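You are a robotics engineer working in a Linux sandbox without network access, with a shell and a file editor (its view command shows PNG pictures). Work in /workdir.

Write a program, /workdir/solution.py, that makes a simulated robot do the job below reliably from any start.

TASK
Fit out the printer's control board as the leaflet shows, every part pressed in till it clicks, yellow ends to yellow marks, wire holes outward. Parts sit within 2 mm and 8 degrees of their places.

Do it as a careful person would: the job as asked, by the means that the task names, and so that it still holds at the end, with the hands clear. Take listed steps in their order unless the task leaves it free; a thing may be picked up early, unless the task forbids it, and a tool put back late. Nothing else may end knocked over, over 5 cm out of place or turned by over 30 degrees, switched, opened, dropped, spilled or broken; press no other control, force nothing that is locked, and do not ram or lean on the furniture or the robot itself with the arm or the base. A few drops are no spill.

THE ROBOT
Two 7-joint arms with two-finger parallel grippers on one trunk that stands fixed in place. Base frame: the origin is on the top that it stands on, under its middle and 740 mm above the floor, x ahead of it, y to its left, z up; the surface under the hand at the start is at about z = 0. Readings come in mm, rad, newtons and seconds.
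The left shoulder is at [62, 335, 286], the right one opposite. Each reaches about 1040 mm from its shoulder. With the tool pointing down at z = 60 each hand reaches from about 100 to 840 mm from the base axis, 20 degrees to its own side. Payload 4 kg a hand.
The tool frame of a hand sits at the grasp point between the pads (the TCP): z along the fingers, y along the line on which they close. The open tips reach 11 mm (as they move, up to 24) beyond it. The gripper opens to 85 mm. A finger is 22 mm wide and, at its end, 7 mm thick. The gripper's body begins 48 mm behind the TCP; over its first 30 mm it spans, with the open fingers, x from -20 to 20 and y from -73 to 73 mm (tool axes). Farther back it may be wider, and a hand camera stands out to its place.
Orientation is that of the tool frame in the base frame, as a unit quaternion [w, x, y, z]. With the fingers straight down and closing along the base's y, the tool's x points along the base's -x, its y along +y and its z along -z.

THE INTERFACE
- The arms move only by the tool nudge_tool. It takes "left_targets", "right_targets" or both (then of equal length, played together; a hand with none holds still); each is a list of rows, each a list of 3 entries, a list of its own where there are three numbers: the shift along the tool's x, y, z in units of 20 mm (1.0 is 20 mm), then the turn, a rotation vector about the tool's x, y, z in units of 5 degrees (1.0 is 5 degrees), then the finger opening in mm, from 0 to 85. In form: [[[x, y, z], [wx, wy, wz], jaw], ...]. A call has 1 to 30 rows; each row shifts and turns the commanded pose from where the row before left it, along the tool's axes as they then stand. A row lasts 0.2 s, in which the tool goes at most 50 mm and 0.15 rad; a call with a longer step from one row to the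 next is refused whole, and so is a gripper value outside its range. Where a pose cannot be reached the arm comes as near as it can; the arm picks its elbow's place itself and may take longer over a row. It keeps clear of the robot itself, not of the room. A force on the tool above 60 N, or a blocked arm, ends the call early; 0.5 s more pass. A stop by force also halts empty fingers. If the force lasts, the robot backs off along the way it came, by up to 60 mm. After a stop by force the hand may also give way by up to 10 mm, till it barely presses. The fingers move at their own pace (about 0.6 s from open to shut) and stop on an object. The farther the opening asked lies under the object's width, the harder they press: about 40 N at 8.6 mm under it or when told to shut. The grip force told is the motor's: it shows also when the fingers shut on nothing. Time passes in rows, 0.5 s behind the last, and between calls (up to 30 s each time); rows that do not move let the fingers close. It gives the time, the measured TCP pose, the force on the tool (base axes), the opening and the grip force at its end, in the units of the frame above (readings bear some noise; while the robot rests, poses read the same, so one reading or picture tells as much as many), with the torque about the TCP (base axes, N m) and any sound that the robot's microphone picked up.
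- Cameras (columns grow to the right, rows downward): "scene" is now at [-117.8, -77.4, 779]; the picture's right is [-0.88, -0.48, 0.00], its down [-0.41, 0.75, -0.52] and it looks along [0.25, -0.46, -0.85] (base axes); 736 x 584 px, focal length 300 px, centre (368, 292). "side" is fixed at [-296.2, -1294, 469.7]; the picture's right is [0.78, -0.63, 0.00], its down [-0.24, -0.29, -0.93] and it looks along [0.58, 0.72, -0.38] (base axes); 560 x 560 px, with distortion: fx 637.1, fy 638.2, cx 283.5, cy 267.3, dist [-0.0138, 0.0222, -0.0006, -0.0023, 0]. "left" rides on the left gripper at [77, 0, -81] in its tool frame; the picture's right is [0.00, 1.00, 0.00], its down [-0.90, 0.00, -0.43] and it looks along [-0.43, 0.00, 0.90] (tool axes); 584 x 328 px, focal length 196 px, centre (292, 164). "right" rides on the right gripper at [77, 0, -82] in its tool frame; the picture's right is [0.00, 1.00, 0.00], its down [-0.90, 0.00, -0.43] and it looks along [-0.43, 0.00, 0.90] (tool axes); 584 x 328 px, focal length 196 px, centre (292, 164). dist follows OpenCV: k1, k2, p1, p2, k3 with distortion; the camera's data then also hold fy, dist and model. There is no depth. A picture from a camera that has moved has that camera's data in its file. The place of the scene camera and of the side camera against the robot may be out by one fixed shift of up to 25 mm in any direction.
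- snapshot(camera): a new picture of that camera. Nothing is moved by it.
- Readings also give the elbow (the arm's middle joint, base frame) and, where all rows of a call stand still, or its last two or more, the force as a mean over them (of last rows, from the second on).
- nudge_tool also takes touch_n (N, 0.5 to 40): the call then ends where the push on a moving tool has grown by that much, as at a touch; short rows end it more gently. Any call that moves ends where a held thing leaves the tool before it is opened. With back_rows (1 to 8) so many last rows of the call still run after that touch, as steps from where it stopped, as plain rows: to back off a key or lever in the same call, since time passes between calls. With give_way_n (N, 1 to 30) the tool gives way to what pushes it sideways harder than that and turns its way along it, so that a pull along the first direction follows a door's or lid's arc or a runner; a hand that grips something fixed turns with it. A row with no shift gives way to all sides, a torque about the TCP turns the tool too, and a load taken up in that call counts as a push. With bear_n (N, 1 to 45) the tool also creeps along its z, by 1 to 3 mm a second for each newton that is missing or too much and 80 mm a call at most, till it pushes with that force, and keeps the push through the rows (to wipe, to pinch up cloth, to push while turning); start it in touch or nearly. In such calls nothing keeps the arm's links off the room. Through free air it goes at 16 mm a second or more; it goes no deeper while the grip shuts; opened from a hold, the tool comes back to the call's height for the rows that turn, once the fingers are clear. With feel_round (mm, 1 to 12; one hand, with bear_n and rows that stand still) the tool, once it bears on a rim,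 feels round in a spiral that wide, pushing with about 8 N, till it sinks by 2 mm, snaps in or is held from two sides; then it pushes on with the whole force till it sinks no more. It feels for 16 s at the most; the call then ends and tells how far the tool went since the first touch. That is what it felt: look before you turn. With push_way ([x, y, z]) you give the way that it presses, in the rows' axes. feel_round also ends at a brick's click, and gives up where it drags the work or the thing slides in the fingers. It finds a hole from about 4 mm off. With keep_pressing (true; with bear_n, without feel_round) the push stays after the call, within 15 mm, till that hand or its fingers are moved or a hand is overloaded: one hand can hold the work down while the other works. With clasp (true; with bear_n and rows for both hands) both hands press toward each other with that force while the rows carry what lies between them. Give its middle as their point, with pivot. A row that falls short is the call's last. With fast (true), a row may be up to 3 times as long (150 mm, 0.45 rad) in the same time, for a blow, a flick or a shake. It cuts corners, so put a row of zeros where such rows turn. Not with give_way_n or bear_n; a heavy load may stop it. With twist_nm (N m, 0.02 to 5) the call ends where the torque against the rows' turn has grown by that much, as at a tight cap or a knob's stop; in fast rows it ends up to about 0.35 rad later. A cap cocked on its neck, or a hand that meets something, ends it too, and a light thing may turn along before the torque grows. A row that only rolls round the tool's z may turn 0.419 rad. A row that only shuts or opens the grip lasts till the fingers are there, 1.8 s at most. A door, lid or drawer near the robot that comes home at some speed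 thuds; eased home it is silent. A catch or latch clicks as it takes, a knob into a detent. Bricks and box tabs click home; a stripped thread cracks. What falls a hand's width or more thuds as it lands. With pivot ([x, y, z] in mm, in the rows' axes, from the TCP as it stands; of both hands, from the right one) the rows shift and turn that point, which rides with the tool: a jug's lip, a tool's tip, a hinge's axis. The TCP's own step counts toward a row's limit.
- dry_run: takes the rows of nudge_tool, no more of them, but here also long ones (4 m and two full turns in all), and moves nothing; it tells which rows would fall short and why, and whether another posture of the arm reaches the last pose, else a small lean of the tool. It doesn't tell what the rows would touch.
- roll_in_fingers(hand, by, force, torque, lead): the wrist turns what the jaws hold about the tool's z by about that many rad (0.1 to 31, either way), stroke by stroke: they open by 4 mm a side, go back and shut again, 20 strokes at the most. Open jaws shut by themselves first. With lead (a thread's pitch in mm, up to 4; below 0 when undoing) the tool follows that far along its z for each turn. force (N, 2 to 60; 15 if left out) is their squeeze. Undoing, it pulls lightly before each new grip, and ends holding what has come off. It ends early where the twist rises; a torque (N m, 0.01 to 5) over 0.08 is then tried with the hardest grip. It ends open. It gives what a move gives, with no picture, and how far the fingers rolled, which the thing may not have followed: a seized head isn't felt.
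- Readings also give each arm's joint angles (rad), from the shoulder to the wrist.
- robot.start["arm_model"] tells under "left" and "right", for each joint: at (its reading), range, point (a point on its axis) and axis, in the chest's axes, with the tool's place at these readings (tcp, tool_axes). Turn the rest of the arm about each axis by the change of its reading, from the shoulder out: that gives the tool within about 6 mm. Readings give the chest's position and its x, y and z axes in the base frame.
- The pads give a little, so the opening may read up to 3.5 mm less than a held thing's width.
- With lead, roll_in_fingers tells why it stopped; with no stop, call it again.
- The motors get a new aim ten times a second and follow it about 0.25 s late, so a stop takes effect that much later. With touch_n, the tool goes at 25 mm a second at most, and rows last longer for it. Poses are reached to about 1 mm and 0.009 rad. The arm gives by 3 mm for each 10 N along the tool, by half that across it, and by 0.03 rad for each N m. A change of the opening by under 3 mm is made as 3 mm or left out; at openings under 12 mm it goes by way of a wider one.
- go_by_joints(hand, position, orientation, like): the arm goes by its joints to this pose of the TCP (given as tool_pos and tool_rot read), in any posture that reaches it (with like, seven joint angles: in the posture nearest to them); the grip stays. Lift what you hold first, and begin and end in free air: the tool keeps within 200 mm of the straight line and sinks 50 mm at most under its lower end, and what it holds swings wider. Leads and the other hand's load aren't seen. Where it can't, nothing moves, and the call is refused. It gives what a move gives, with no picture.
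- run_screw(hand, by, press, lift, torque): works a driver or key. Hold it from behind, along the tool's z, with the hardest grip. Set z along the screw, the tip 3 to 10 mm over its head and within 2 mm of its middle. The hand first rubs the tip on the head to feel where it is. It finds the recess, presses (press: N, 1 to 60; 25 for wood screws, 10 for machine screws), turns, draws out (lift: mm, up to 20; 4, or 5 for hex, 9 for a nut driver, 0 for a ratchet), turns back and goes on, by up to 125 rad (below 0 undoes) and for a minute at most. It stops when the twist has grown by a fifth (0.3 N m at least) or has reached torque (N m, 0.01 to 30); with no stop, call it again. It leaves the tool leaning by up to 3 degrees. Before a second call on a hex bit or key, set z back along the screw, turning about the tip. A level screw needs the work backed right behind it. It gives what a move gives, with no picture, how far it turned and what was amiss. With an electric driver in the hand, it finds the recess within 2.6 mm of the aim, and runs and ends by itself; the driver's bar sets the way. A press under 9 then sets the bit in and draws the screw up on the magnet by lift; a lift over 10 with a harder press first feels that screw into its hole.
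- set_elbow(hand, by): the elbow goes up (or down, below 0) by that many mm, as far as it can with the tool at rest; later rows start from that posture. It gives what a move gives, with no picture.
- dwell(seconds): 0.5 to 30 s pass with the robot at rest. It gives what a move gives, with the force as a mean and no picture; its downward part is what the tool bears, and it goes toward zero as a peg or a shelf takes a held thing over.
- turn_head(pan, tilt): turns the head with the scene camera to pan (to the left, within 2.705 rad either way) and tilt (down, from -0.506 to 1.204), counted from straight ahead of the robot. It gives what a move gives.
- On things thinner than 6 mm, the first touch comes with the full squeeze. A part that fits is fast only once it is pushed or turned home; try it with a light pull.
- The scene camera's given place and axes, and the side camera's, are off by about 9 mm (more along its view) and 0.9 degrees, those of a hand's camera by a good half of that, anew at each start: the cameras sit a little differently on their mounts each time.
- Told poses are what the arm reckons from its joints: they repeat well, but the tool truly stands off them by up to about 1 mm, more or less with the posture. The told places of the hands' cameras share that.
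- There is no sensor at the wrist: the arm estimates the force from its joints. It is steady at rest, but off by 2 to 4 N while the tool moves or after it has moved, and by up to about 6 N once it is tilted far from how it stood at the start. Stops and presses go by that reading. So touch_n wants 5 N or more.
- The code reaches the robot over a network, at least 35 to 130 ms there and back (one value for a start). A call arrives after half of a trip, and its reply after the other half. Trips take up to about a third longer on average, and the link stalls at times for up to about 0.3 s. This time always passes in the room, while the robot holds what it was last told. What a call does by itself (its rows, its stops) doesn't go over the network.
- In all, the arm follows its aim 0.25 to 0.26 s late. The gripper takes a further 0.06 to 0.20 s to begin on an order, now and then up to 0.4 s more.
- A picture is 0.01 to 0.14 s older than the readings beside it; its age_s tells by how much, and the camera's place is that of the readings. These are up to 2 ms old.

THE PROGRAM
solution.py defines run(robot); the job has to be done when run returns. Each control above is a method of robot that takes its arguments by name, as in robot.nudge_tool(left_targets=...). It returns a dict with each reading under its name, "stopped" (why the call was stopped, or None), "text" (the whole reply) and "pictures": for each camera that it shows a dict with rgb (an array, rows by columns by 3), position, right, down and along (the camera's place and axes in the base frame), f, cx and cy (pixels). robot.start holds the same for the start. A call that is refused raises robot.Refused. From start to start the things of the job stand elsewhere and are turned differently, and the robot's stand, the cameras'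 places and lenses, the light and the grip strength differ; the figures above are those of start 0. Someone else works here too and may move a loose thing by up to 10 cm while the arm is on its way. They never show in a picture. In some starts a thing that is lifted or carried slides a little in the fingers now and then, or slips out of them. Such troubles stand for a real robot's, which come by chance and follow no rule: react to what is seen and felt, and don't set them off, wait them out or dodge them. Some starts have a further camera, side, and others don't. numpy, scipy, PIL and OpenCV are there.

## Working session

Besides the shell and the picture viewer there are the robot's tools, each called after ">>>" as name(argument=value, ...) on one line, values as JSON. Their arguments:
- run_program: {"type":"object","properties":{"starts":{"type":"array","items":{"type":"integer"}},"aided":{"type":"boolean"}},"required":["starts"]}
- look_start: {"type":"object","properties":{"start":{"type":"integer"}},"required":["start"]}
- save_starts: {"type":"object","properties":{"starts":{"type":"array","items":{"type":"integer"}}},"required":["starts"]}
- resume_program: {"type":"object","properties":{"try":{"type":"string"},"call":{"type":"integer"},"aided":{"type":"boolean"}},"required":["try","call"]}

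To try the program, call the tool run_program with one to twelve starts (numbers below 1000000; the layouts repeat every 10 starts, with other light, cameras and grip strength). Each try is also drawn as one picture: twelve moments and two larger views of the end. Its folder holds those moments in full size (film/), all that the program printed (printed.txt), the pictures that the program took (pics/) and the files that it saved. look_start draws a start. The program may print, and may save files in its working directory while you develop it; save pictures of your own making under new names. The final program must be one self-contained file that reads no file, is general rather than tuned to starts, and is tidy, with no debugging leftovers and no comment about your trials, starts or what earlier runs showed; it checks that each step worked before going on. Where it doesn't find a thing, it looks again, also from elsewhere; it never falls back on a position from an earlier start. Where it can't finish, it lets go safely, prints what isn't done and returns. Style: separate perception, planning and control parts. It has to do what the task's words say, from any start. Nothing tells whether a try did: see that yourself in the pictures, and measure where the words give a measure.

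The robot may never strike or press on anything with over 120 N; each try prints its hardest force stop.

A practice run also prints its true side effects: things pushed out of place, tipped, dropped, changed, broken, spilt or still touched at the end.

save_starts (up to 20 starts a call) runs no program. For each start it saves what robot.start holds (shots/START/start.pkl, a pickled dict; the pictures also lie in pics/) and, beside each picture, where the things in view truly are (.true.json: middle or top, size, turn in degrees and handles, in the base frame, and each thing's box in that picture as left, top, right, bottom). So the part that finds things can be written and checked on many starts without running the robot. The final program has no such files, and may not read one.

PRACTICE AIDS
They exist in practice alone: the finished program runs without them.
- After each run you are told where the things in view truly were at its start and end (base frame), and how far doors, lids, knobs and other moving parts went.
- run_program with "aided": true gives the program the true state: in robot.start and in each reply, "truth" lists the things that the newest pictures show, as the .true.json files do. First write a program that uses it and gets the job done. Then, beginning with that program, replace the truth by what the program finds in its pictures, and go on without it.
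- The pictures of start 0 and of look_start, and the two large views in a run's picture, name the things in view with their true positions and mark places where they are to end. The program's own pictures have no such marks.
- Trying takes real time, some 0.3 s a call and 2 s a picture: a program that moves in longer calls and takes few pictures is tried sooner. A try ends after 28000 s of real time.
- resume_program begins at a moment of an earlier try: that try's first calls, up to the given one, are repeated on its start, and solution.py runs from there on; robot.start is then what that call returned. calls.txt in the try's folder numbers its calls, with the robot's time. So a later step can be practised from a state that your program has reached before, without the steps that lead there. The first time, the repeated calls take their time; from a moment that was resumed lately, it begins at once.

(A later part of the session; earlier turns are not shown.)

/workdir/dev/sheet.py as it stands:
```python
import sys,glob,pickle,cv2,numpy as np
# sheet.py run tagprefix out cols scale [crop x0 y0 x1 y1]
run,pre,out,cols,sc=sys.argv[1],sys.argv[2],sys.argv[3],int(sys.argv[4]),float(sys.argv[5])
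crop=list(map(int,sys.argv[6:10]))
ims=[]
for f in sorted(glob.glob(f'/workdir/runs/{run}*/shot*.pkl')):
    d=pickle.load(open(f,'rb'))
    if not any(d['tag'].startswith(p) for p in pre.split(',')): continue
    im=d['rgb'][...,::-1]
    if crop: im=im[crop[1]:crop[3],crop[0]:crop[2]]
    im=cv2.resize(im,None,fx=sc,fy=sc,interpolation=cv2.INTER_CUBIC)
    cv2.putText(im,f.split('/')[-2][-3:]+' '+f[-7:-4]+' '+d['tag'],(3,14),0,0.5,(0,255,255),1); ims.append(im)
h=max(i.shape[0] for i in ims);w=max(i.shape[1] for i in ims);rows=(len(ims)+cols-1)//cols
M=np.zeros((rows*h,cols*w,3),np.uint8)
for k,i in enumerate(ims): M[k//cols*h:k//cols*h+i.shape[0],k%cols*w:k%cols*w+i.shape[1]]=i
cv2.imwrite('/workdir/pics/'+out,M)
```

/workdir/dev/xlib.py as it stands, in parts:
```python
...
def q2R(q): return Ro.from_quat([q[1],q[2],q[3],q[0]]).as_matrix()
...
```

>>> run_program(starts=[0,1,2,3,4,5,6,7,8,9], aided=true)

```text
start 0: the program ran to its end; ended at 75 s after 28 calls; force stops 0; side effects: none; picture: runs/005_start0/film.png
truly, at the start (base frame, mm): stepper driver middle [417.0, -192.0, 7.0], turned 49.0 degrees; stepper driver middle [424.0, -365.0, 7.0], turned 24.0 degrees; stepper driver middle [408.0, -408.0, 11.0], turned 83.0 degrees; stepper driver middle [322.0, -328.0, 11.0], turned 50.0 degrees; extruder driver middle [333.0, -113.0, 7.0], turned -85.0 degrees; blade fuse middle [375.0, -690.0, 3.0], turned 108.0 degrees; blade fuse middle [358.0, -499.0, 3.0], turned -17.0 degrees; blade fuse middle [181.0, -902.0, 3.0], turned -89.0 degrees; wide terminal block middle [367.0, -305.0, 7.0], turned -101.0 degrees; wide terminal block middle [89.0, -889.0, 7.0], turned 110.0 degrees; narrow terminal block middle [114.0,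 -608.0, 6.0], turned 147.0 degrees; narrow terminal block middle [346.0, -608.0, 6.0], turned 30.0 degrees; plug-in relay middle [92.0, -133.0, 8.0], turned -164.0 degrees; radio module middle [45.0, -510.0, 8.0], turned 140.0 degrees; fan bridge middle [383.0, -822.0, 16.0], turned -95.0 degrees; parts holder middle [220.0, -720.0, 7.0], turned -90.0 degrees
truly, at the end (base frame, mm): stepper driver middle [417.0, -192.0, 7.0], turned 49.0 degrees; stepper driver middle [424.0, -365.0, 7.0], turned 24.0 degrees; stepper driver middle [408.0, -408.0, 11.0], turned 83.0 degrees; stepper driver middle [322.0, -328.0, 11.0], turned 50.0 degrees; extruder driver middle [333.0, -113.0, 7.0], turned -85.0 degrees; blade fuse middle [375.0, -690.0, 3.0], turned 108.0 degrees; blade fuse middle [358.0, -499.0, 3.0], turned -17.0 degrees; blade fuse middle [181.0, -902.0, 3.0], turned -89.0 degrees; wide terminal block middle [367.0, -305.0, 7.0], turned -101.0 degrees; wide terminal block middle [89.0, -889.0, 7.0], turned 110.0 degrees; narrow terminal block middle [114.0, -608.0, 6.0], turned 147.0 degrees; narrow terminal block middle [346.0, -608.0, 6.0], turned 30.0 degrees; plug-in relay middle [92.0, -133.0, 8.0], turned -164.0 degrees; radio module middle [45.0, -510.0, 8.0], turned 140.0 degrees; fan bridge middle [383.0, -822.0, 16.0], turned -95.0 degrees; leaflet middle [549.0, -432.0, 133.0], turned -87.0 degrees
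board [ 219.67 -507.66    8.  ]

start 1: the program ran to its end; ended at 75 s after 28 calls; force stops 0; side effects: none; picture: runs/005_start1/film.png
truly, at the start (base frame, mm): stepper driver middle [218.0, -186.0, 7.0], turned -101.0 degrees; stepper driver middle [55.0, -91.0, 7.0], turned 119.0 degrees; stepper driver middle [431.0, -814.0, 11.0], turned -129.0 degrees; stepper driver middle [19.0, -624.0, 11.0], turned -20.0 degrees; extruder driver middle [345.0, -246.0, 7.0], turned 77.0 degrees; blade fuse middle [342.0, -751.0, 3.0], turned -54.0 degrees; blade fuse middle [256.0, -383.0, 3.0], turned 179.0 degrees; blade fuse middle [261.0, -810.0, 3.0], turned -93.0 degrees; wide terminal block middle [32.0, -414.0, 7.0], turned 93.0 degrees; wide terminal block middle [112.0, -662.0, 7.0], turned -99.0 degrees; narrow terminal block middle [5.0, -539.0, 6.0], turned 94.0 degrees; narrow terminal block middle [366.0, -820.0, 6.0], turned 19.0 degrees; plug-in relay middle [349.0, -496.0, 8.0], turned -48.0 degrees; radio module middle [46.0, -569.0, 8.0], turned 148.0 degrees; fan bridge middle [328.0, -625.0, 16.0], turned -87.0 degrees; thing middle [505.0, -70.0, 83.0], turned 90.0 degrees
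truly, at the end (base frame, mm): stepper driver middle [218.0, -186.0, 7.0], turned -101.0 degrees; stepper driver middle [55.0, -91.0, 7.0], turned 119.0 degrees; stepper driver middle [431.0, -814.0, 11.0], turned -129.0 degrees; stepper driver middle [19.0, -624.0, 11.0], turned -20.0 degrees; extruder driver middle [345.0, -246.0, 7.0], turned 77.0 degrees; blade fuse middle [342.0, -751.0, 3.0], turned -54.0 degrees; blade fuse middle [256.0, -383.0, 3.0], turned 179.0 degrees; blade fuse middle [261.0, -810.0, 3.0], turned -93.0 degrees; wide terminal block middle [32.0, -414.0, 7.0], turned 93.0 degrees; wide terminal block middle [112.0, -662.0, 7.0], turned -99.0 degrees; narrow terminal block middle [5.0, -539.0, 6.0], turned 94.0 degrees; narrow terminal block middle [366.0, -820.0, 6.0], turned 19.0 degrees; plug-in relay middle [349.0, -496.0, 8.0], turned -48.0 degrees; radio module middle [46.0, -569.0, 8.0], turned 148.0 degrees; fan bridge middle [328.0, -625.0, 16.0], turned -87.0 degrees; leaflet middle [504.0, -510.0, 133.0], turned -95.0 degrees
board [ 175.33 -539.35    8.  ]

start 2: the program ran to its end; ended at 85 s after 26 calls; force stops 0; side effects: none; picture: runs/005_start2/film.png
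truly, at the start (base frame, mm): stepper driver middle [373.0, -98.0, 7.0], turned 26.0 degrees; stepper driver middle [372.0, -69.0, 7.0], turned -14.0 degrees; stepper driver middle [130.0, -297.0, 11.0], turned -73.0 degrees; stepper driver middle [346.0, -282.0, 11.0], turned -130.0 degrees; extruder driver middle [126.0, 142.0, 7.0], turned 161.0 degrees; blade fuse middle [148.0, -395.0, 3.0], turned 29.0 degrees; blade fuse middle [127.0, -42.0, 3.0], turned -173.0 degrees; blade fuse middle [96.0, -395.0, 3.0], turned 143.0 degrees; wide terminal block middle [98.0, -122.0, 7.0], turned 68.0 degrees; wide terminal block middle [450.0, -563.0, 7.0], turned -34.0 degrees; narrow terminal block middle [389.0, -181.0, 6.0], turned 104.0 degrees; narrow terminal block middle [355.0, -655.0, 6.0], turned 152.0 degrees; plug-in relay middle [133.0, -190.0, 8.0], turned 79.0 degrees; radio module middle [160.0, -656.0, 8.0], turned 46.0 degrees; fan bridge middle [334.0, -499.0, 20.0], turned -90.0 degrees; thing middle [525.0, -720.0, 83.0], turned 90.0 degrees
truly, at the end (base frame, mm): stepper driver middle [373.0, -98.0, 7.0], turned 26.0 degrees; stepper driver middle [372.0, -69.0, 7.0], turned -14.0 degrees; stepper driver middle [130.0, -297.0, 11.0], turned -73.0 degrees; stepper driver middle [346.0, -282.0, 11.0], turned -130.0 degrees; extruder driver middle [126.0, 142.0, 7.0], turned 161.0 degrees; blade fuse middle [148.0, -395.0, 3.0], turned 29.0 degrees; blade fuse middle [127.0, -42.0, 3.0], turned -173.0 degrees; blade fuse middle [96.0, -395.0, 3.0], turned 143.0 degrees; wide terminal block middle [98.0, -122.0, 7.0], turned 68.0 degrees; wide terminal block middle [450.0, -563.0, 7.0], turned -34.0 degrees; narrow terminal block middle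 [389.0, -181.0, 6.0], turned 104.0 degrees; narrow terminal block middle [355.0, -655.0, 6.0], turned 152.0 degrees; plug-in relay middle [133.0, -190.0, 8.0], turned 79.0 degrees; radio module middle [160.0, -656.0, 8.0], turned 46.0 degrees; fan bridge middle [334.0, -499.0, 20.0], turned -90.0 degrees; leaflet middle [555.0, -186.0, 133.0], turned -100.0 degrees
board [ 223.92 -274.57    8.  ]

start 3: the program ran to its end; ended at 86 s after 26 calls; force stops 0; side effects: none; picture: runs/005_start3/film.png
truly, at the start (base frame, mm): stepper driver middle [65.0, -97.0, 7.0], turned 60.0 degrees; stepper driver middle [399.0, -196.0, 7.0], turned 65.0 degrees; stepper driver middle [349.0, -132.0, 11.0], turned 84.0 degrees; stepper driver middle [78.0, -144.0, 11.0], turned 159.0 degrees; extruder driver middle [100.0, 106.0, 7.0], turned -18.0 degrees; blade fuse middle [361.0, -349.0, 3.0], turned 127.0 degrees; blade fuse middle [337.0, -35.0, 3.0], turned 133.0 degrees; wide terminal block middle [222.0, -58.0, 10.0], turned 151.0 degrees; wide terminal block middle [299.0, -343.0, 7.0], turned -35.0 degrees; narrow terminal block middle [387.0, 7.0, 6.0], turned -88.0 degrees; narrow terminal block middle [354.0, -287.0, 6.0], turned -6.0 degrees; plug-in relay middle [106.0, -208.0, 8.0], turned 90.0 degrees; radio module middle [62.0, -198.0, 8.0], turned -70.0 degrees; fan bridge middle [319.0, -482.0, 16.0], turned 89.0 degrees; leaflet middle [538.0, -89.0, 133.0], turned -85.0 degrees; thing middle [524.0, -620.0, 83.0], turned 90.0 degrees
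truly, at the end (base frame, mm): stepper driver middle [65.0, -97.0, 7.0], turned 60.0 degrees; stepper driver middle [399.0, -196.0, 7.0], turned 65.0 degrees; stepper driver middle [349.0, -132.0, 11.0], turned 84.0 degrees; stepper driver middle [78.0, -144.0, 11.0], turned 159.0 degrees; extruder driver middle [100.0, 106.0, 7.0], turned -18.0 degrees; blade fuse middle [361.0, -349.0, 3.0], turned 127.0 degrees; blade fuse middle [337.0, -35.0, 3.0], turned 133.0 degrees; blade fuse middle [75.0, -422.0, 3.0], turned -148.0 degrees; wide terminal block middle [222.0, -58.0, 10.0], turned 151.0 degrees; wide terminal block middle [299.0, -343.0, 7.0], turned -35.0 degrees; narrow terminal block middle [387.0, 7.0, 6.0], turned -88.0 degrees; narrow terminal block middle [354.0, -287.0, 6.0], turned -6.0 degrees; plug-in relay middle [106.0, -208.0, 8.0], turned 90.0 degrees; radio module middle [62.0, -198.0, 8.0], turned -70.0 degrees; fan bridge middle [319.0, -482.0, 16.0], turned 89.0 degrees; leaflet middle [538.0, -89.0, 133.0], turned -85.0 degrees
board [ 220.25 -207.88    8.  ]

start 4: the program ran to its end; ended at 85 s after 26 calls; force stops 0; side effects: none; picture: runs/005_start4/film.png
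truly, at the start (base frame, mm): stepper driver middle [185.0, -63.0, 13.0], turned 72.0 degrees; stepper driver middle [289.0, 10.0, 7.0], turned 148.0 degrees; stepper driver middle [81.0, -32.0, 11.0], turned 149.0 degrees; stepper driver middle [316.0, -261.0, 15.0], turned 115.0 degrees; extruder driver middle [312.0, 124.0, 7.0], turned -70.0 degrees; blade fuse middle [351.0, -561.0, 3.0], turned -81.0 degrees; blade fuse middle [373.0, 136.0, 3.0], turned -115.0 degrees; blade fuse middle [220.0, -543.0, 3.0], turned -169.0 degrees; wide terminal block middle [360.0, -193.0, 7.0], turned -138.0 degrees; narrow terminal block middle [321.0, 200.0, 6.0], turned 175.0 degrees; narrow terminal block middle [362.0, -291.0, 6.0], turned 155.0 degrees; plug-in relay middle [103.0, 136.0, 8.0], turned -55.0 degrees; radio module middle [140.0, -112.0, 8.0], turned -90.0 degrees; fan bridge middle [360.0, -428.0, 16.0], turned 75.0 degrees; leaflet middle [498.0, -106.0, 133.0], turned -91.0 degrees; thing middle [525.0, -620.0, 83.0], turned 90.0 degrees
truly, at the end (base frame, mm): stepper driver middle [185.0, -63.0, 13.0], turned 72.0 degrees; stepper driver middle [289.0, 10.0, 7.0], turned 148.0 degrees; stepper driver middle [81.0, -32.0, 11.0], turned 149.0 degrees; stepper driver middle [316.0, -261.0, 15.0], turned 115.0 degrees; extruder driver middle [312.0, 124.0, 7.0], turned -70.0 degrees; blade fuse middle [351.0, -561.0, 3.0], turned -81.0 degrees; blade fuse middle [373.0, 136.0, 3.0], turned -115.0 degrees; blade fuse middle [220.0, -543.0, 3.0], turned -169.0 degrees; wide terminal block middle [360.0, -193.0, 7.0], turned -138.0 degrees; wide terminal block middle [172.0, -570.0, 7.0], turned 66.0 degrees; narrow terminal block middle [321.0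, 200.0, 6.0], turned 175.0 degrees; narrow terminal block middle [362.0, -291.0, 6.0], turned 155.0 degrees; plug-in relay middle [103.0, 136.0, 8.0], turned -55.0 degrees; radio module middle [140.0, -112.0, 8.0], turned -90.0 degrees; fan bridge middle [360.0, -428.0, 16.0], turned 75.0 degrees; leaflet middle [498.0, -106.0, 133.0], turned -91.0 degrees
board [ 219.23 -199.94    8.  ]

start 5: the program ran to its end; ended at 74 s after 28 calls; force stops 0; side effects: none; picture: runs/005_start5/film.png
truly, at the start (base frame, mm): stepper driver middle [88.0, -97.0, 7.0], turned -170.0 degrees; stepper driver middle [141.0, -421.0, 15.0], turned 41.0 degrees; stepper driver middle [63.0, -581.0, 11.0], turned 127.0 degrees; stepper driver middle [39.0, -777.0, 11.0], turned -99.0 degrees; extruder driver middle [-13.0, -227.0, 7.0], turned 139.0 degrees; blade fuse middle [277.0, -384.0, 3.0], turned 17.0 degrees; blade fuse middle [27.0, -169.0, 3.0], turned 122.0 degrees; blade fuse middle [29.0, -821.0, 3.0], turned 142.0 degrees; wide terminal block middle [306.0, -585.0, 7.0], turned -86.0 degrees; wide terminal block middle [75.0, -702.0, 7.0], turned -127.0 degrees; narrow terminal block middle [-16.0, -365.0, 6.0], turned -20.0 degrees; narrow terminal block middle [269.0, -791.0, 6.0], turned 111.0 degrees; plug-in relay middle [320.0, -397.0, 8.0], turned 175.0 degrees; radio module middle [57.0, -513.0, 8.0], turned -116.0 degrees; fan bridge middle [320.0, -797.0, 16.0], turned 90.0 degrees; thing middle [505.0, -70.0, 83.0], turned 90.0 degrees
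truly, at the end (base frame, mm): stepper driver middle [88.0, -97.0, 7.0], turned -170.0 degrees; stepper driver middle [141.0, -421.0, 15.0], turned 41.0 degrees; stepper driver middle [63.0, -581.0, 11.0], turned 127.0 degrees; stepper driver middle [39.0, -777.0, 11.0], turned -99.0 degrees; extruder driver middle [-13.0, -227.0, 7.0], turned 139.0 degrees; blade fuse middle [277.0, -384.0, 3.0], turned 17.0 degrees; blade fuse middle [27.0, -169.0, 3.0], turned 122.0 degrees; blade fuse middle [29.0, -821.0, 3.0], turned 142.0 degrees; wide terminal block middle [306.0, -585.0, 7.0], turned -86.0 degrees; wide terminal block middle [75.0, -702.0, 7.0], turned -127.0 degrees; narrow terminal block middle [-16.0, -365.0, 6.0], turned -20.0 degrees; narrow terminal block middle [269.0, -791.0, 6.0], turned 111.0 degrees; plug-in relay middle [320.0, -397.0, 8.0], turned 175.0 degrees; radio module middle [57.0, -513.0, 8.0], turned -116.0 degrees; fan bridge middle [320.0, -797.0, 16.0], turned 90.0 degrees; leaflet middle [485.0, -506.0, 133.0], turned -91.0 degrees
board [ 185.85 -536.95    8.  ]

start 6: the program ran to its end; ended at 75 s after 28 calls; force stops 0; side effects: none; picture: runs/005_start6/film.png
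truly, at the start (base frame, mm): stepper driver middle [239.0, -309.0, 7.0], turned 153.0 degrees; stepper driver middle [54.0, -410.0, 7.0], turned 51.0 degrees; stepper driver middle [52.0, -470.0, 11.0], turned 41.0 degrees; stepper driver middle [346.0, -506.0, 11.0], turned -74.0 degrees; extruder driver middle [272.0, -255.0, 7.0], turned -98.0 degrees; blade fuse middle [64.0, -521.0, 3.0], turned 17.0 degrees; blade fuse middle [306.0, -630.0, 3.0], turned 50.0 degrees; blade fuse middle [203.0, -652.0, 6.0], turned -70.0 degrees; wide terminal block middle [299.0, -418.0, 7.0], turned 137.0 degrees; wide terminal block middle [41.0, -746.0, 7.0], turned -100.0 degrees; narrow terminal block middle [4.0, -570.0, 6.0], turned -2.0 degrees; narrow terminal block middle [19.0, -667.0, 6.0], turned -91.0 degrees; plug-in relay middle [279.0, -490.0, 8.0], turned -84.0 degrees; radio module middle [270.0, -584.0, 12.0], turned 165.0 degrees; fan bridge middle [320.0, -752.0, 16.0], turned -85.0 degrees; thing middle [505.0, -70.0, 83.0], turned 90.0 degrees
truly, at the end (base frame, mm): stepper driver middle [239.0, -309.0, 7.0], turned 153.0 degrees; stepper driver middle [54.0, -410.0, 7.0], turned 51.0 degrees; stepper driver middle [52.0, -470.0, 11.0], turned 41.0 degrees; stepper driver middle [346.0, -506.0, 11.0], turned -74.0 degrees; extruder driver middle [272.0, -255.0, 7.0], turned -98.0 degrees; blade fuse middle [64.0, -521.0, 3.0], turned 17.0 degrees; blade fuse middle [306.0, -630.0, 3.0], turned 50.0 degrees; blade fuse middle [203.0, -652.0, 6.0], turned -70.0 degrees; wide terminal block middle [299.0, -418.0, 7.0], turned 137.0 degrees; wide terminal block middle [41.0, -746.0, 7.0], turned -100.0 degrees; narrow terminal block middle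 [4.0, -570.0, 6.0], turned -2.0 degrees; narrow terminal block middle [19.0, -667.0, 6.0], turned -91.0 degrees; plug-in relay middle [279.0, -490.0, 8.0], turned -84.0 degrees; radio module middle [270.0, -584.0, 12.0], turned 165.0 degrees; fan bridge middle [320.0, -752.0, 16.0], turned -85.0 degrees; leaflet middle [500.0, -431.0, 133.0], turned -93.0 degrees
board [ 179.41 -530.76    8.  ]

start 7: the program ran to its end; ended at 89 s after 26 calls; force stops 0; side effects: none; picture: runs/005_start7/film.png
truly, at the start (base frame, mm): stepper driver middle [106.0, 161.0, 7.0], turned -85.0 degrees; stepper driver middle [398.0, 41.0, 7.0], turned 85.0 degrees; stepper driver middle [326.0, -113.0, 11.0], turned 131.0 degrees; stepper driver middle [439.0, -415.0, 11.0], turned -122.0 degrees; extruder driver middle [109.0, 2.0, 7.0], turned 119.0 degrees; blade fuse middle [299.0, -465.0, 3.0], turned 92.0 degrees; blade fuse middle [147.0, -167.0, 3.0], turned -135.0 degrees; blade fuse middle [375.0, -451.0, 3.0], turned 93.0 degrees; wide terminal block middle [395.0, -123.0, 7.0], turned -136.0 degrees; wide terminal block middle [105.0, -210.0, 7.0], turned 154.0 degrees; narrow terminal block middle [329.0, 102.0, 6.0], turned -55.0 degrees; narrow terminal block middle [355.0, -174.0, 6.0], turned -107.0 degrees; plug-in relay middle [93.0, 45.0, 8.0], turned -19.0 degrees; radio module middle [389.0, -334.0, 8.0], turned -31.0 degrees; fan bridge middle [43.0, -482.0, 16.0], turned -93.0 degrees; thing middle [525.0, -620.0, 83.0], turned 90.0 degrees
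truly, at the end (base frame, mm): stepper driver middle [106.0, 161.0, 7.0], turned -85.0 degrees; stepper driver middle [398.0, 41.0, 7.0], turned 85.0 degrees; stepper driver middle [326.0, -113.0, 11.0], turned 131.0 degrees; stepper driver middle [439.0, -415.0, 11.0], turned -122.0 degrees; extruder driver middle [109.0, 2.0, 7.0], turned 119.0 degrees; blade fuse middle [299.0, -465.0, 3.0], turned 92.0 degrees; blade fuse middle [147.0, -167.0, 3.0], turned -135.0 degrees; blade fuse middle [375.0, -451.0, 3.0], turned 93.0 degrees; wide terminal block middle [395.0, -123.0, 7.0], turned -136.0 degrees; wide terminal block middle [105.0, -210.0, 7.0], turned 154.0 degrees; narrow terminal block middle [329.0, 102.0, 6.0], turned -55.0 degrees; narrow terminal block middle [355.0, -174.0, 6.0], turned -107.0 degrees; plug-in relay middle [93.0, 45.0, 8.0], turned -19.0 degrees; radio module middle [389.0, -334.0, 8.0], turned -31.0 degrees; fan bridge middle [43.0, -482.0, 16.0], turned -93.0 degrees; leaflet middle [549.0, -145.0, 133.0], turned -96.0 degrees
board [ 218.64 -197.45    8.  ]

start 8: the program ran to its end; ended at 84 s after 26 calls; force stops 0; side effects: none; picture: runs/005_start8/film.png
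truly, at the start (base frame, mm): stepper driver middle [355.0, -41.0, 7.0], turned 164.0 degrees; stepper driver middle [134.0, -71.0, 7.0], turned 16.0 degrees; stepper driver middle [206.0, -311.0, 11.0], turned -170.0 degrees; stepper driver middle [117.0, -147.0, 11.0], turned -22.0 degrees; extruder driver middle [112.0, -222.0, 7.0], turned -85.0 degrees; blade fuse middle [380.0, -485.0, 3.0], turned 90.0 degrees; blade fuse middle [303.0, -70.0, 11.0], turned 176.0 degrees; blade fuse middle [350.0, -167.0, 3.0], turned 79.0 degrees; wide terminal block middle [405.0, -190.0, 7.0], turned -110.0 degrees; wide terminal block middle [395.0, -340.0, 7.0], turned -104.0 degrees; narrow terminal block middle [129.0, -265.0, 6.0], turned -10.0 degrees; narrow terminal block middle [141.0, -385.0, 6.0], turned -74.0 degrees; plug-in relay middle [131.0, 171.0, 8.0], turned 29.0 degrees; radio module middle [336.0, -287.0, 8.0], turned 90.0 degrees; fan bridge middle [307.0, -430.0, 20.0], turned -85.0 degrees; thing middle [524.0, -620.0, 83.0], turned 90.0 degrees
truly, at the end (base frame, mm): stepper driver middle [355.0, -41.0, 7.0], turned 164.0 degrees; stepper driver middle [134.0, -71.0, 7.0], turned 16.0 degrees; stepper driver middle [206.0, -311.0, 11.0], turned -170.0 degrees; stepper driver middle [117.0, -147.0, 11.0], turned -22.0 degrees; extruder driver middle [112.0, -222.0, 7.0], turned -85.0 degrees; blade fuse middle [380.0, -485.0, 3.0], turned 90.0 degrees; blade fuse middle [303.0, -70.0, 11.0], turned 176.0 degrees; blade fuse middle [350.0, -167.0, 3.0], turned 79.0 degrees; wide terminal block middle [405.0, -190.0, 7.0], turned -110.0 degrees; wide terminal block middle [395.0, -340.0, 7.0], turned -104.0 degrees; narrow terminal block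 middle [129.0, -265.0, 6.0], turned -10.0 degrees; narrow terminal block middle [141.0, -385.0, 6.0], turned -74.0 degrees; plug-in relay middle [131.0, 171.0, 8.0], turned 29.0 degrees; radio module middle [336.0, -287.0, 8.0], turned 90.0 degrees; fan bridge middle [307.0, -430.0, 20.0], turned -85.0 degrees; leaflet middle [549.0, -237.0, 133.0], turned -89.0 degrees
board [ 234.59 -187.93    8.  ]

start 9: the program ran to its end; ended at 88 s after 25 calls; force stops 0; side effects: none; picture: runs/005_start9/film.png
truly, at the start (base frame, mm): stepper driver middle [336.0, -83.0, 7.0], turned -161.0 degrees; stepper driver middle [62.0, -26.0, 7.0], turned -135.0 degrees; stepper driver middle [395.0, -118.0, 11.0], turned 44.0 degrees; stepper driver middle [329.0, -255.0, 11.0], turned -117.0 degrees; extruder driver middle [151.0, -114.0, 7.0], turned 76.0 degrees; blade fuse middle [251.0, -604.0, 3.0], turned -84.0 degrees; blade fuse middle [347.0, 13.0, 3.0], turned 165.0 degrees; blade fuse middle [44.0, -252.0, 3.0], turned -162.0 degrees; wide terminal block middle [334.0, 141.0, 7.0], turned -4.0 degrees; wide terminal block middle [385.0, -252.0, 7.0], turned 122.0 degrees; narrow terminal block middle [306.0, 75.0, 6.0], turned 87.0 degrees; narrow terminal block middle [358.0, -185.0, 6.0], turned 154.0 degrees; plug-in relay middle [141.0, 207.0, 8.0], turned 74.0 degrees; radio module middle [243.0, -350.0, 16.0], turned 89.0 degrees; fan bridge middle [371.0, -547.0, 16.0], turned -72.0 degrees; leaflet middle [541.0, -163.0, 133.0], turned -94.0 degrees
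truly, at the end (base frame, mm): stepper driver middle [336.0, -83.0, 7.0], turned -161.0 degrees; stepper driver middle [62.0, -26.0, 7.0], turned -135.0 degrees; stepper driver middle [395.0, -118.0, 11.0], turned 44.0 degrees; stepper driver middle [329.0, -255.0, 11.0], turned -117.0 degrees; extruder driver middle [151.0, -114.0, 7.0], turned 76.0 degrees; blade fuse middle [251.0, -604.0, 3.0], turned -84.0 degrees; blade fuse middle [347.0, 13.0, 3.0], turned 165.0 degrees; blade fuse middle [44.0, -252.0, 3.0], turned -162.0 degrees; wide terminal block middle [334.0, 141.0, 7.0], turned -4.0 degrees; wide terminal block middle [385.0, -252.0, 7.0], turned 122.0 degrees; narrow terminal block middle [306.0, 75.0, 6.0], turned 87.0 degrees; narrow terminal block middle [358.0, -185.0, 6.0], turned 154.0 degrees; plug-in relay middle [141.0, 207.0, 8.0], turned 74.0 degrees; radio module middle [243.0, -350.0, 16.0], turned 89.0 degrees; fan bridge middle [371.0, -547.0, 16.0], turned -72.0 degrees; leaflet middle [541.0, -163.0, 133.0], turned -94.0 degrees
board [ 217.79 -190.9     8.  ]
```

```bash
cd /workdir/dev; python3 sheet.py 005 board a.png 3 1.25 50 0 534 260; python3 sheet.py 005 leaf b.png 4 0.8
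```

```text
(no output)
```

View /workdir/pics/a.png

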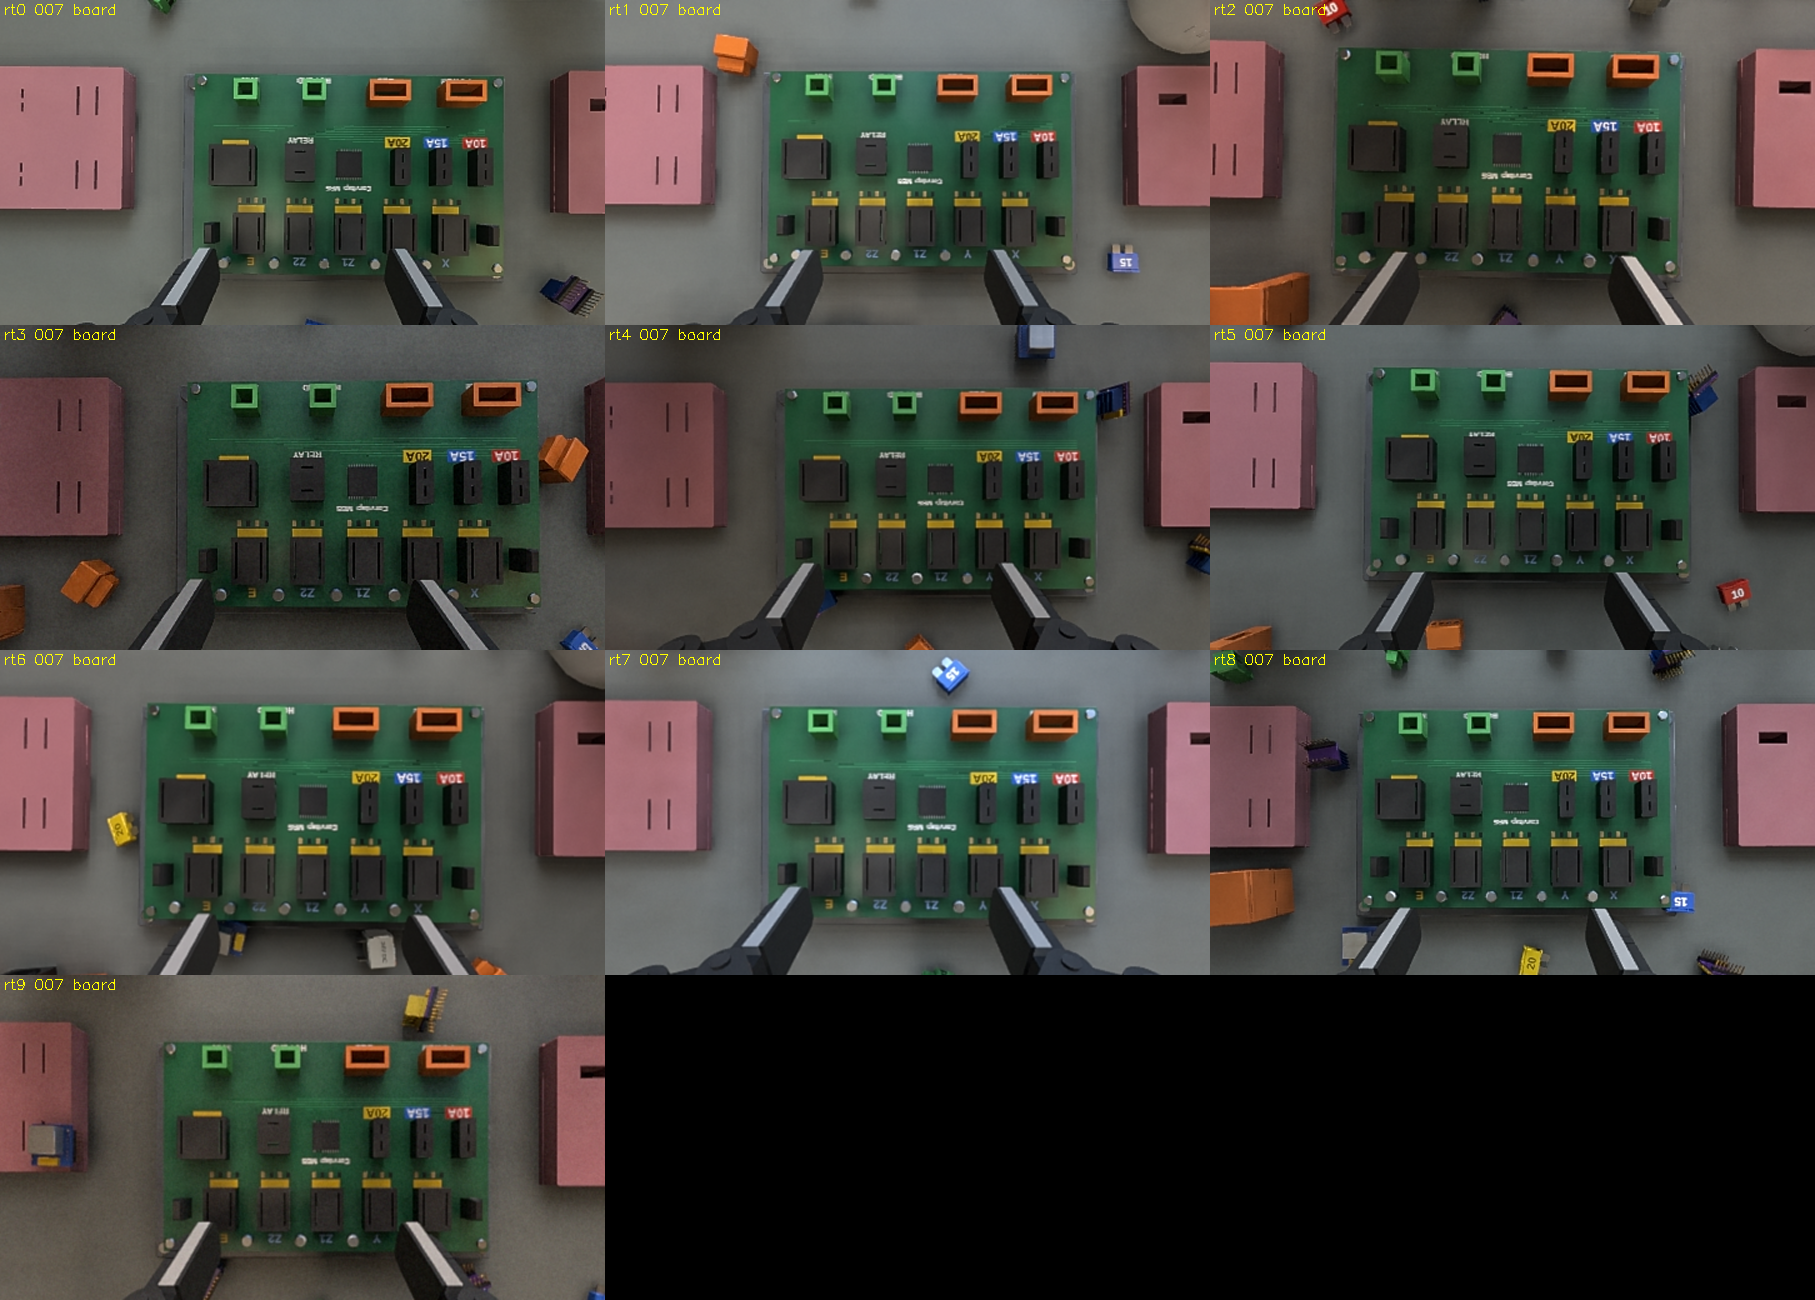

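View /workdir/pics/b.png

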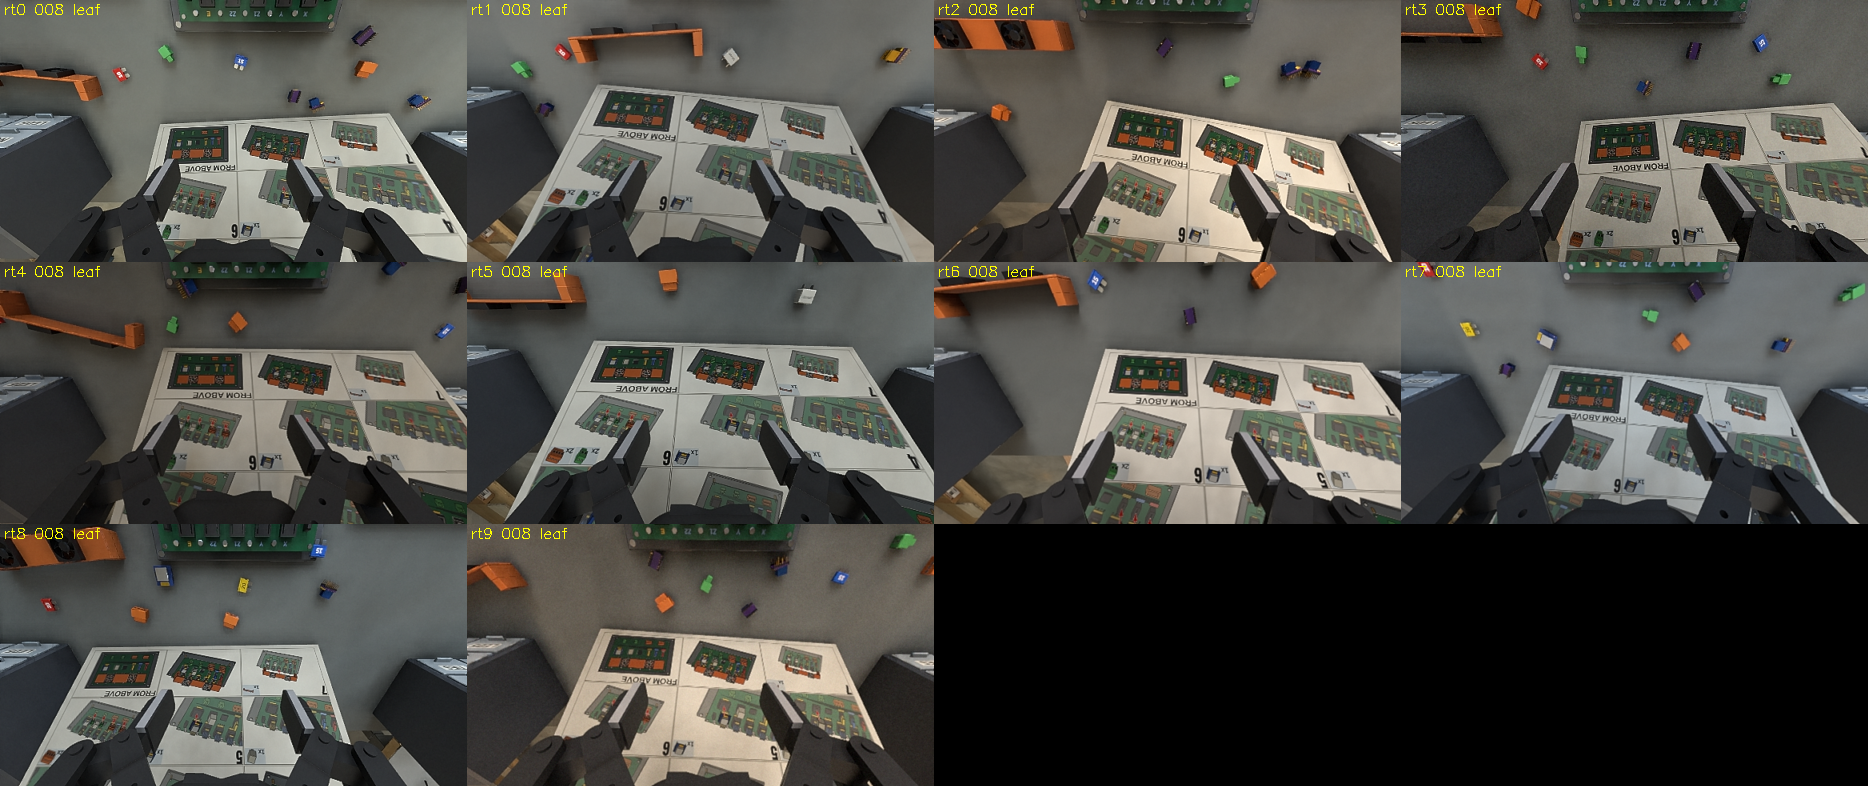

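```bash
cd /workdir/dev; python3 - <<'E'
from xlib import *
for s in range(14):
    S=pickle.load(open(f'/workdir/shots/{s}/start.pkl','rb'))
    o=[]
    for h in('left','right'):
        p=S['pictures'][h];R=q2R(S[h+'_tool_rot'])
        o+=[R.T@(p['position']-S[h+'_tool_pos']),R.T@p['along']]
    print(s,*o,S['pictures']['scene']['position'])
E
python3 sheet.py 005_start[35] sur a.png 3 1.05
```

```text
0 [ 77.     0.24 -81.7 ] [-0.43  0.    0.9 ] [ 76.5    0.84 -81.2 ] [-0.43 -0.    0.9 ] [-117.8  -77.4  779. ]
1 [ 77.4  -0.4 -81.5] [-0.43 -0.    0.9 ] [ 77.7    0.66 -81.4 ] [-0.43 -0.    0.9 ] [-98.1 -62.1 778.6]
2 [ 76.4   -0.45 -81.6 ] [-0.43 -0.    0.9 ] [ 77.24  -1.06 -80.85] [-0.43  0.    0.9 ] [-86.6 -32.2 772.2]
3 [ 76.5   0.5 -81.6] [-0.43 -0.    0.9 ] [ 75.66   0.4  -80.85] [-0.43 -0.    0.9 ] [-94.4 -30.8 766.6]
4 [ 76.7  -0.5 -81.6] [-0.43 -0.    0.9 ] [ 77.7  -1.1 -81.1] [-0.43 -0.    0.9 ] [-94.9 -28.5 765.7]
5 [ 77.    0.4 -81.8] [-0.43  0.    0.9 ] [ 76.64   1.25 -81.15] [-0.43  0.    0.9 ] [-129.7  -72.8  771.2]
6 [ 77.5   0.3 -81.6] [-0.43  0.    0.9 ] [ 77.6   1.3 -81.2] [-0.43  0.    0.9 ] [-103.3  -80.2  789.3]
7 [ 78.6  -0.1 -81.1] [-0.43  0.    0.9 ] [ 77.84   1.06 -81.25] [-0.43 -0.    0.9 ] [-100.8  -45.5  768.1]
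8 [ 76.34   0.69 -81.65] [-0.43 -0.    0.9 ] [ 75.8   -0.06 -80.9 ] [-0.43 -0.    0.9 ] [-91.7 -42.6 772.4]
9 [ 77.44  -0.24 -81.66] [-0.43 -0.    0.9 ] [ 77.7   0.6 -81.2] [-0.43  0.    0.9 ] [-82.4 -29.6 774.5]
10 [ 77.1    0.55 -81.3 ] [-0.43 -0.    0.9 ] [ 76.2    0.89 -81.3 ] [-0.43 -0.    0.9 ] [-90.2 -61.6 783.7]
11 [ 77.3  -0.3 -81.7] [-0.43 -0.    0.9 ] [ 77.7   0.4 -81.3] [-0.43 -0.    0.9 ] [-109.7  -77.4  782.9]
12 [ 77.06   0.85 -81.55] [-0.43 -0.    0.9 ] [ 76.6   0.8 -81.3] [-0.43  0.    0.9 ] [-97.2 -32.5 765.4]
13 [ 76.2   0.  -81.9] [-0.43 -0.    0.9 ] [ 76.58  -0.78 -81.31] [-0.43  0.    0.9 ] [-90.6 -27.4 768.1]
```

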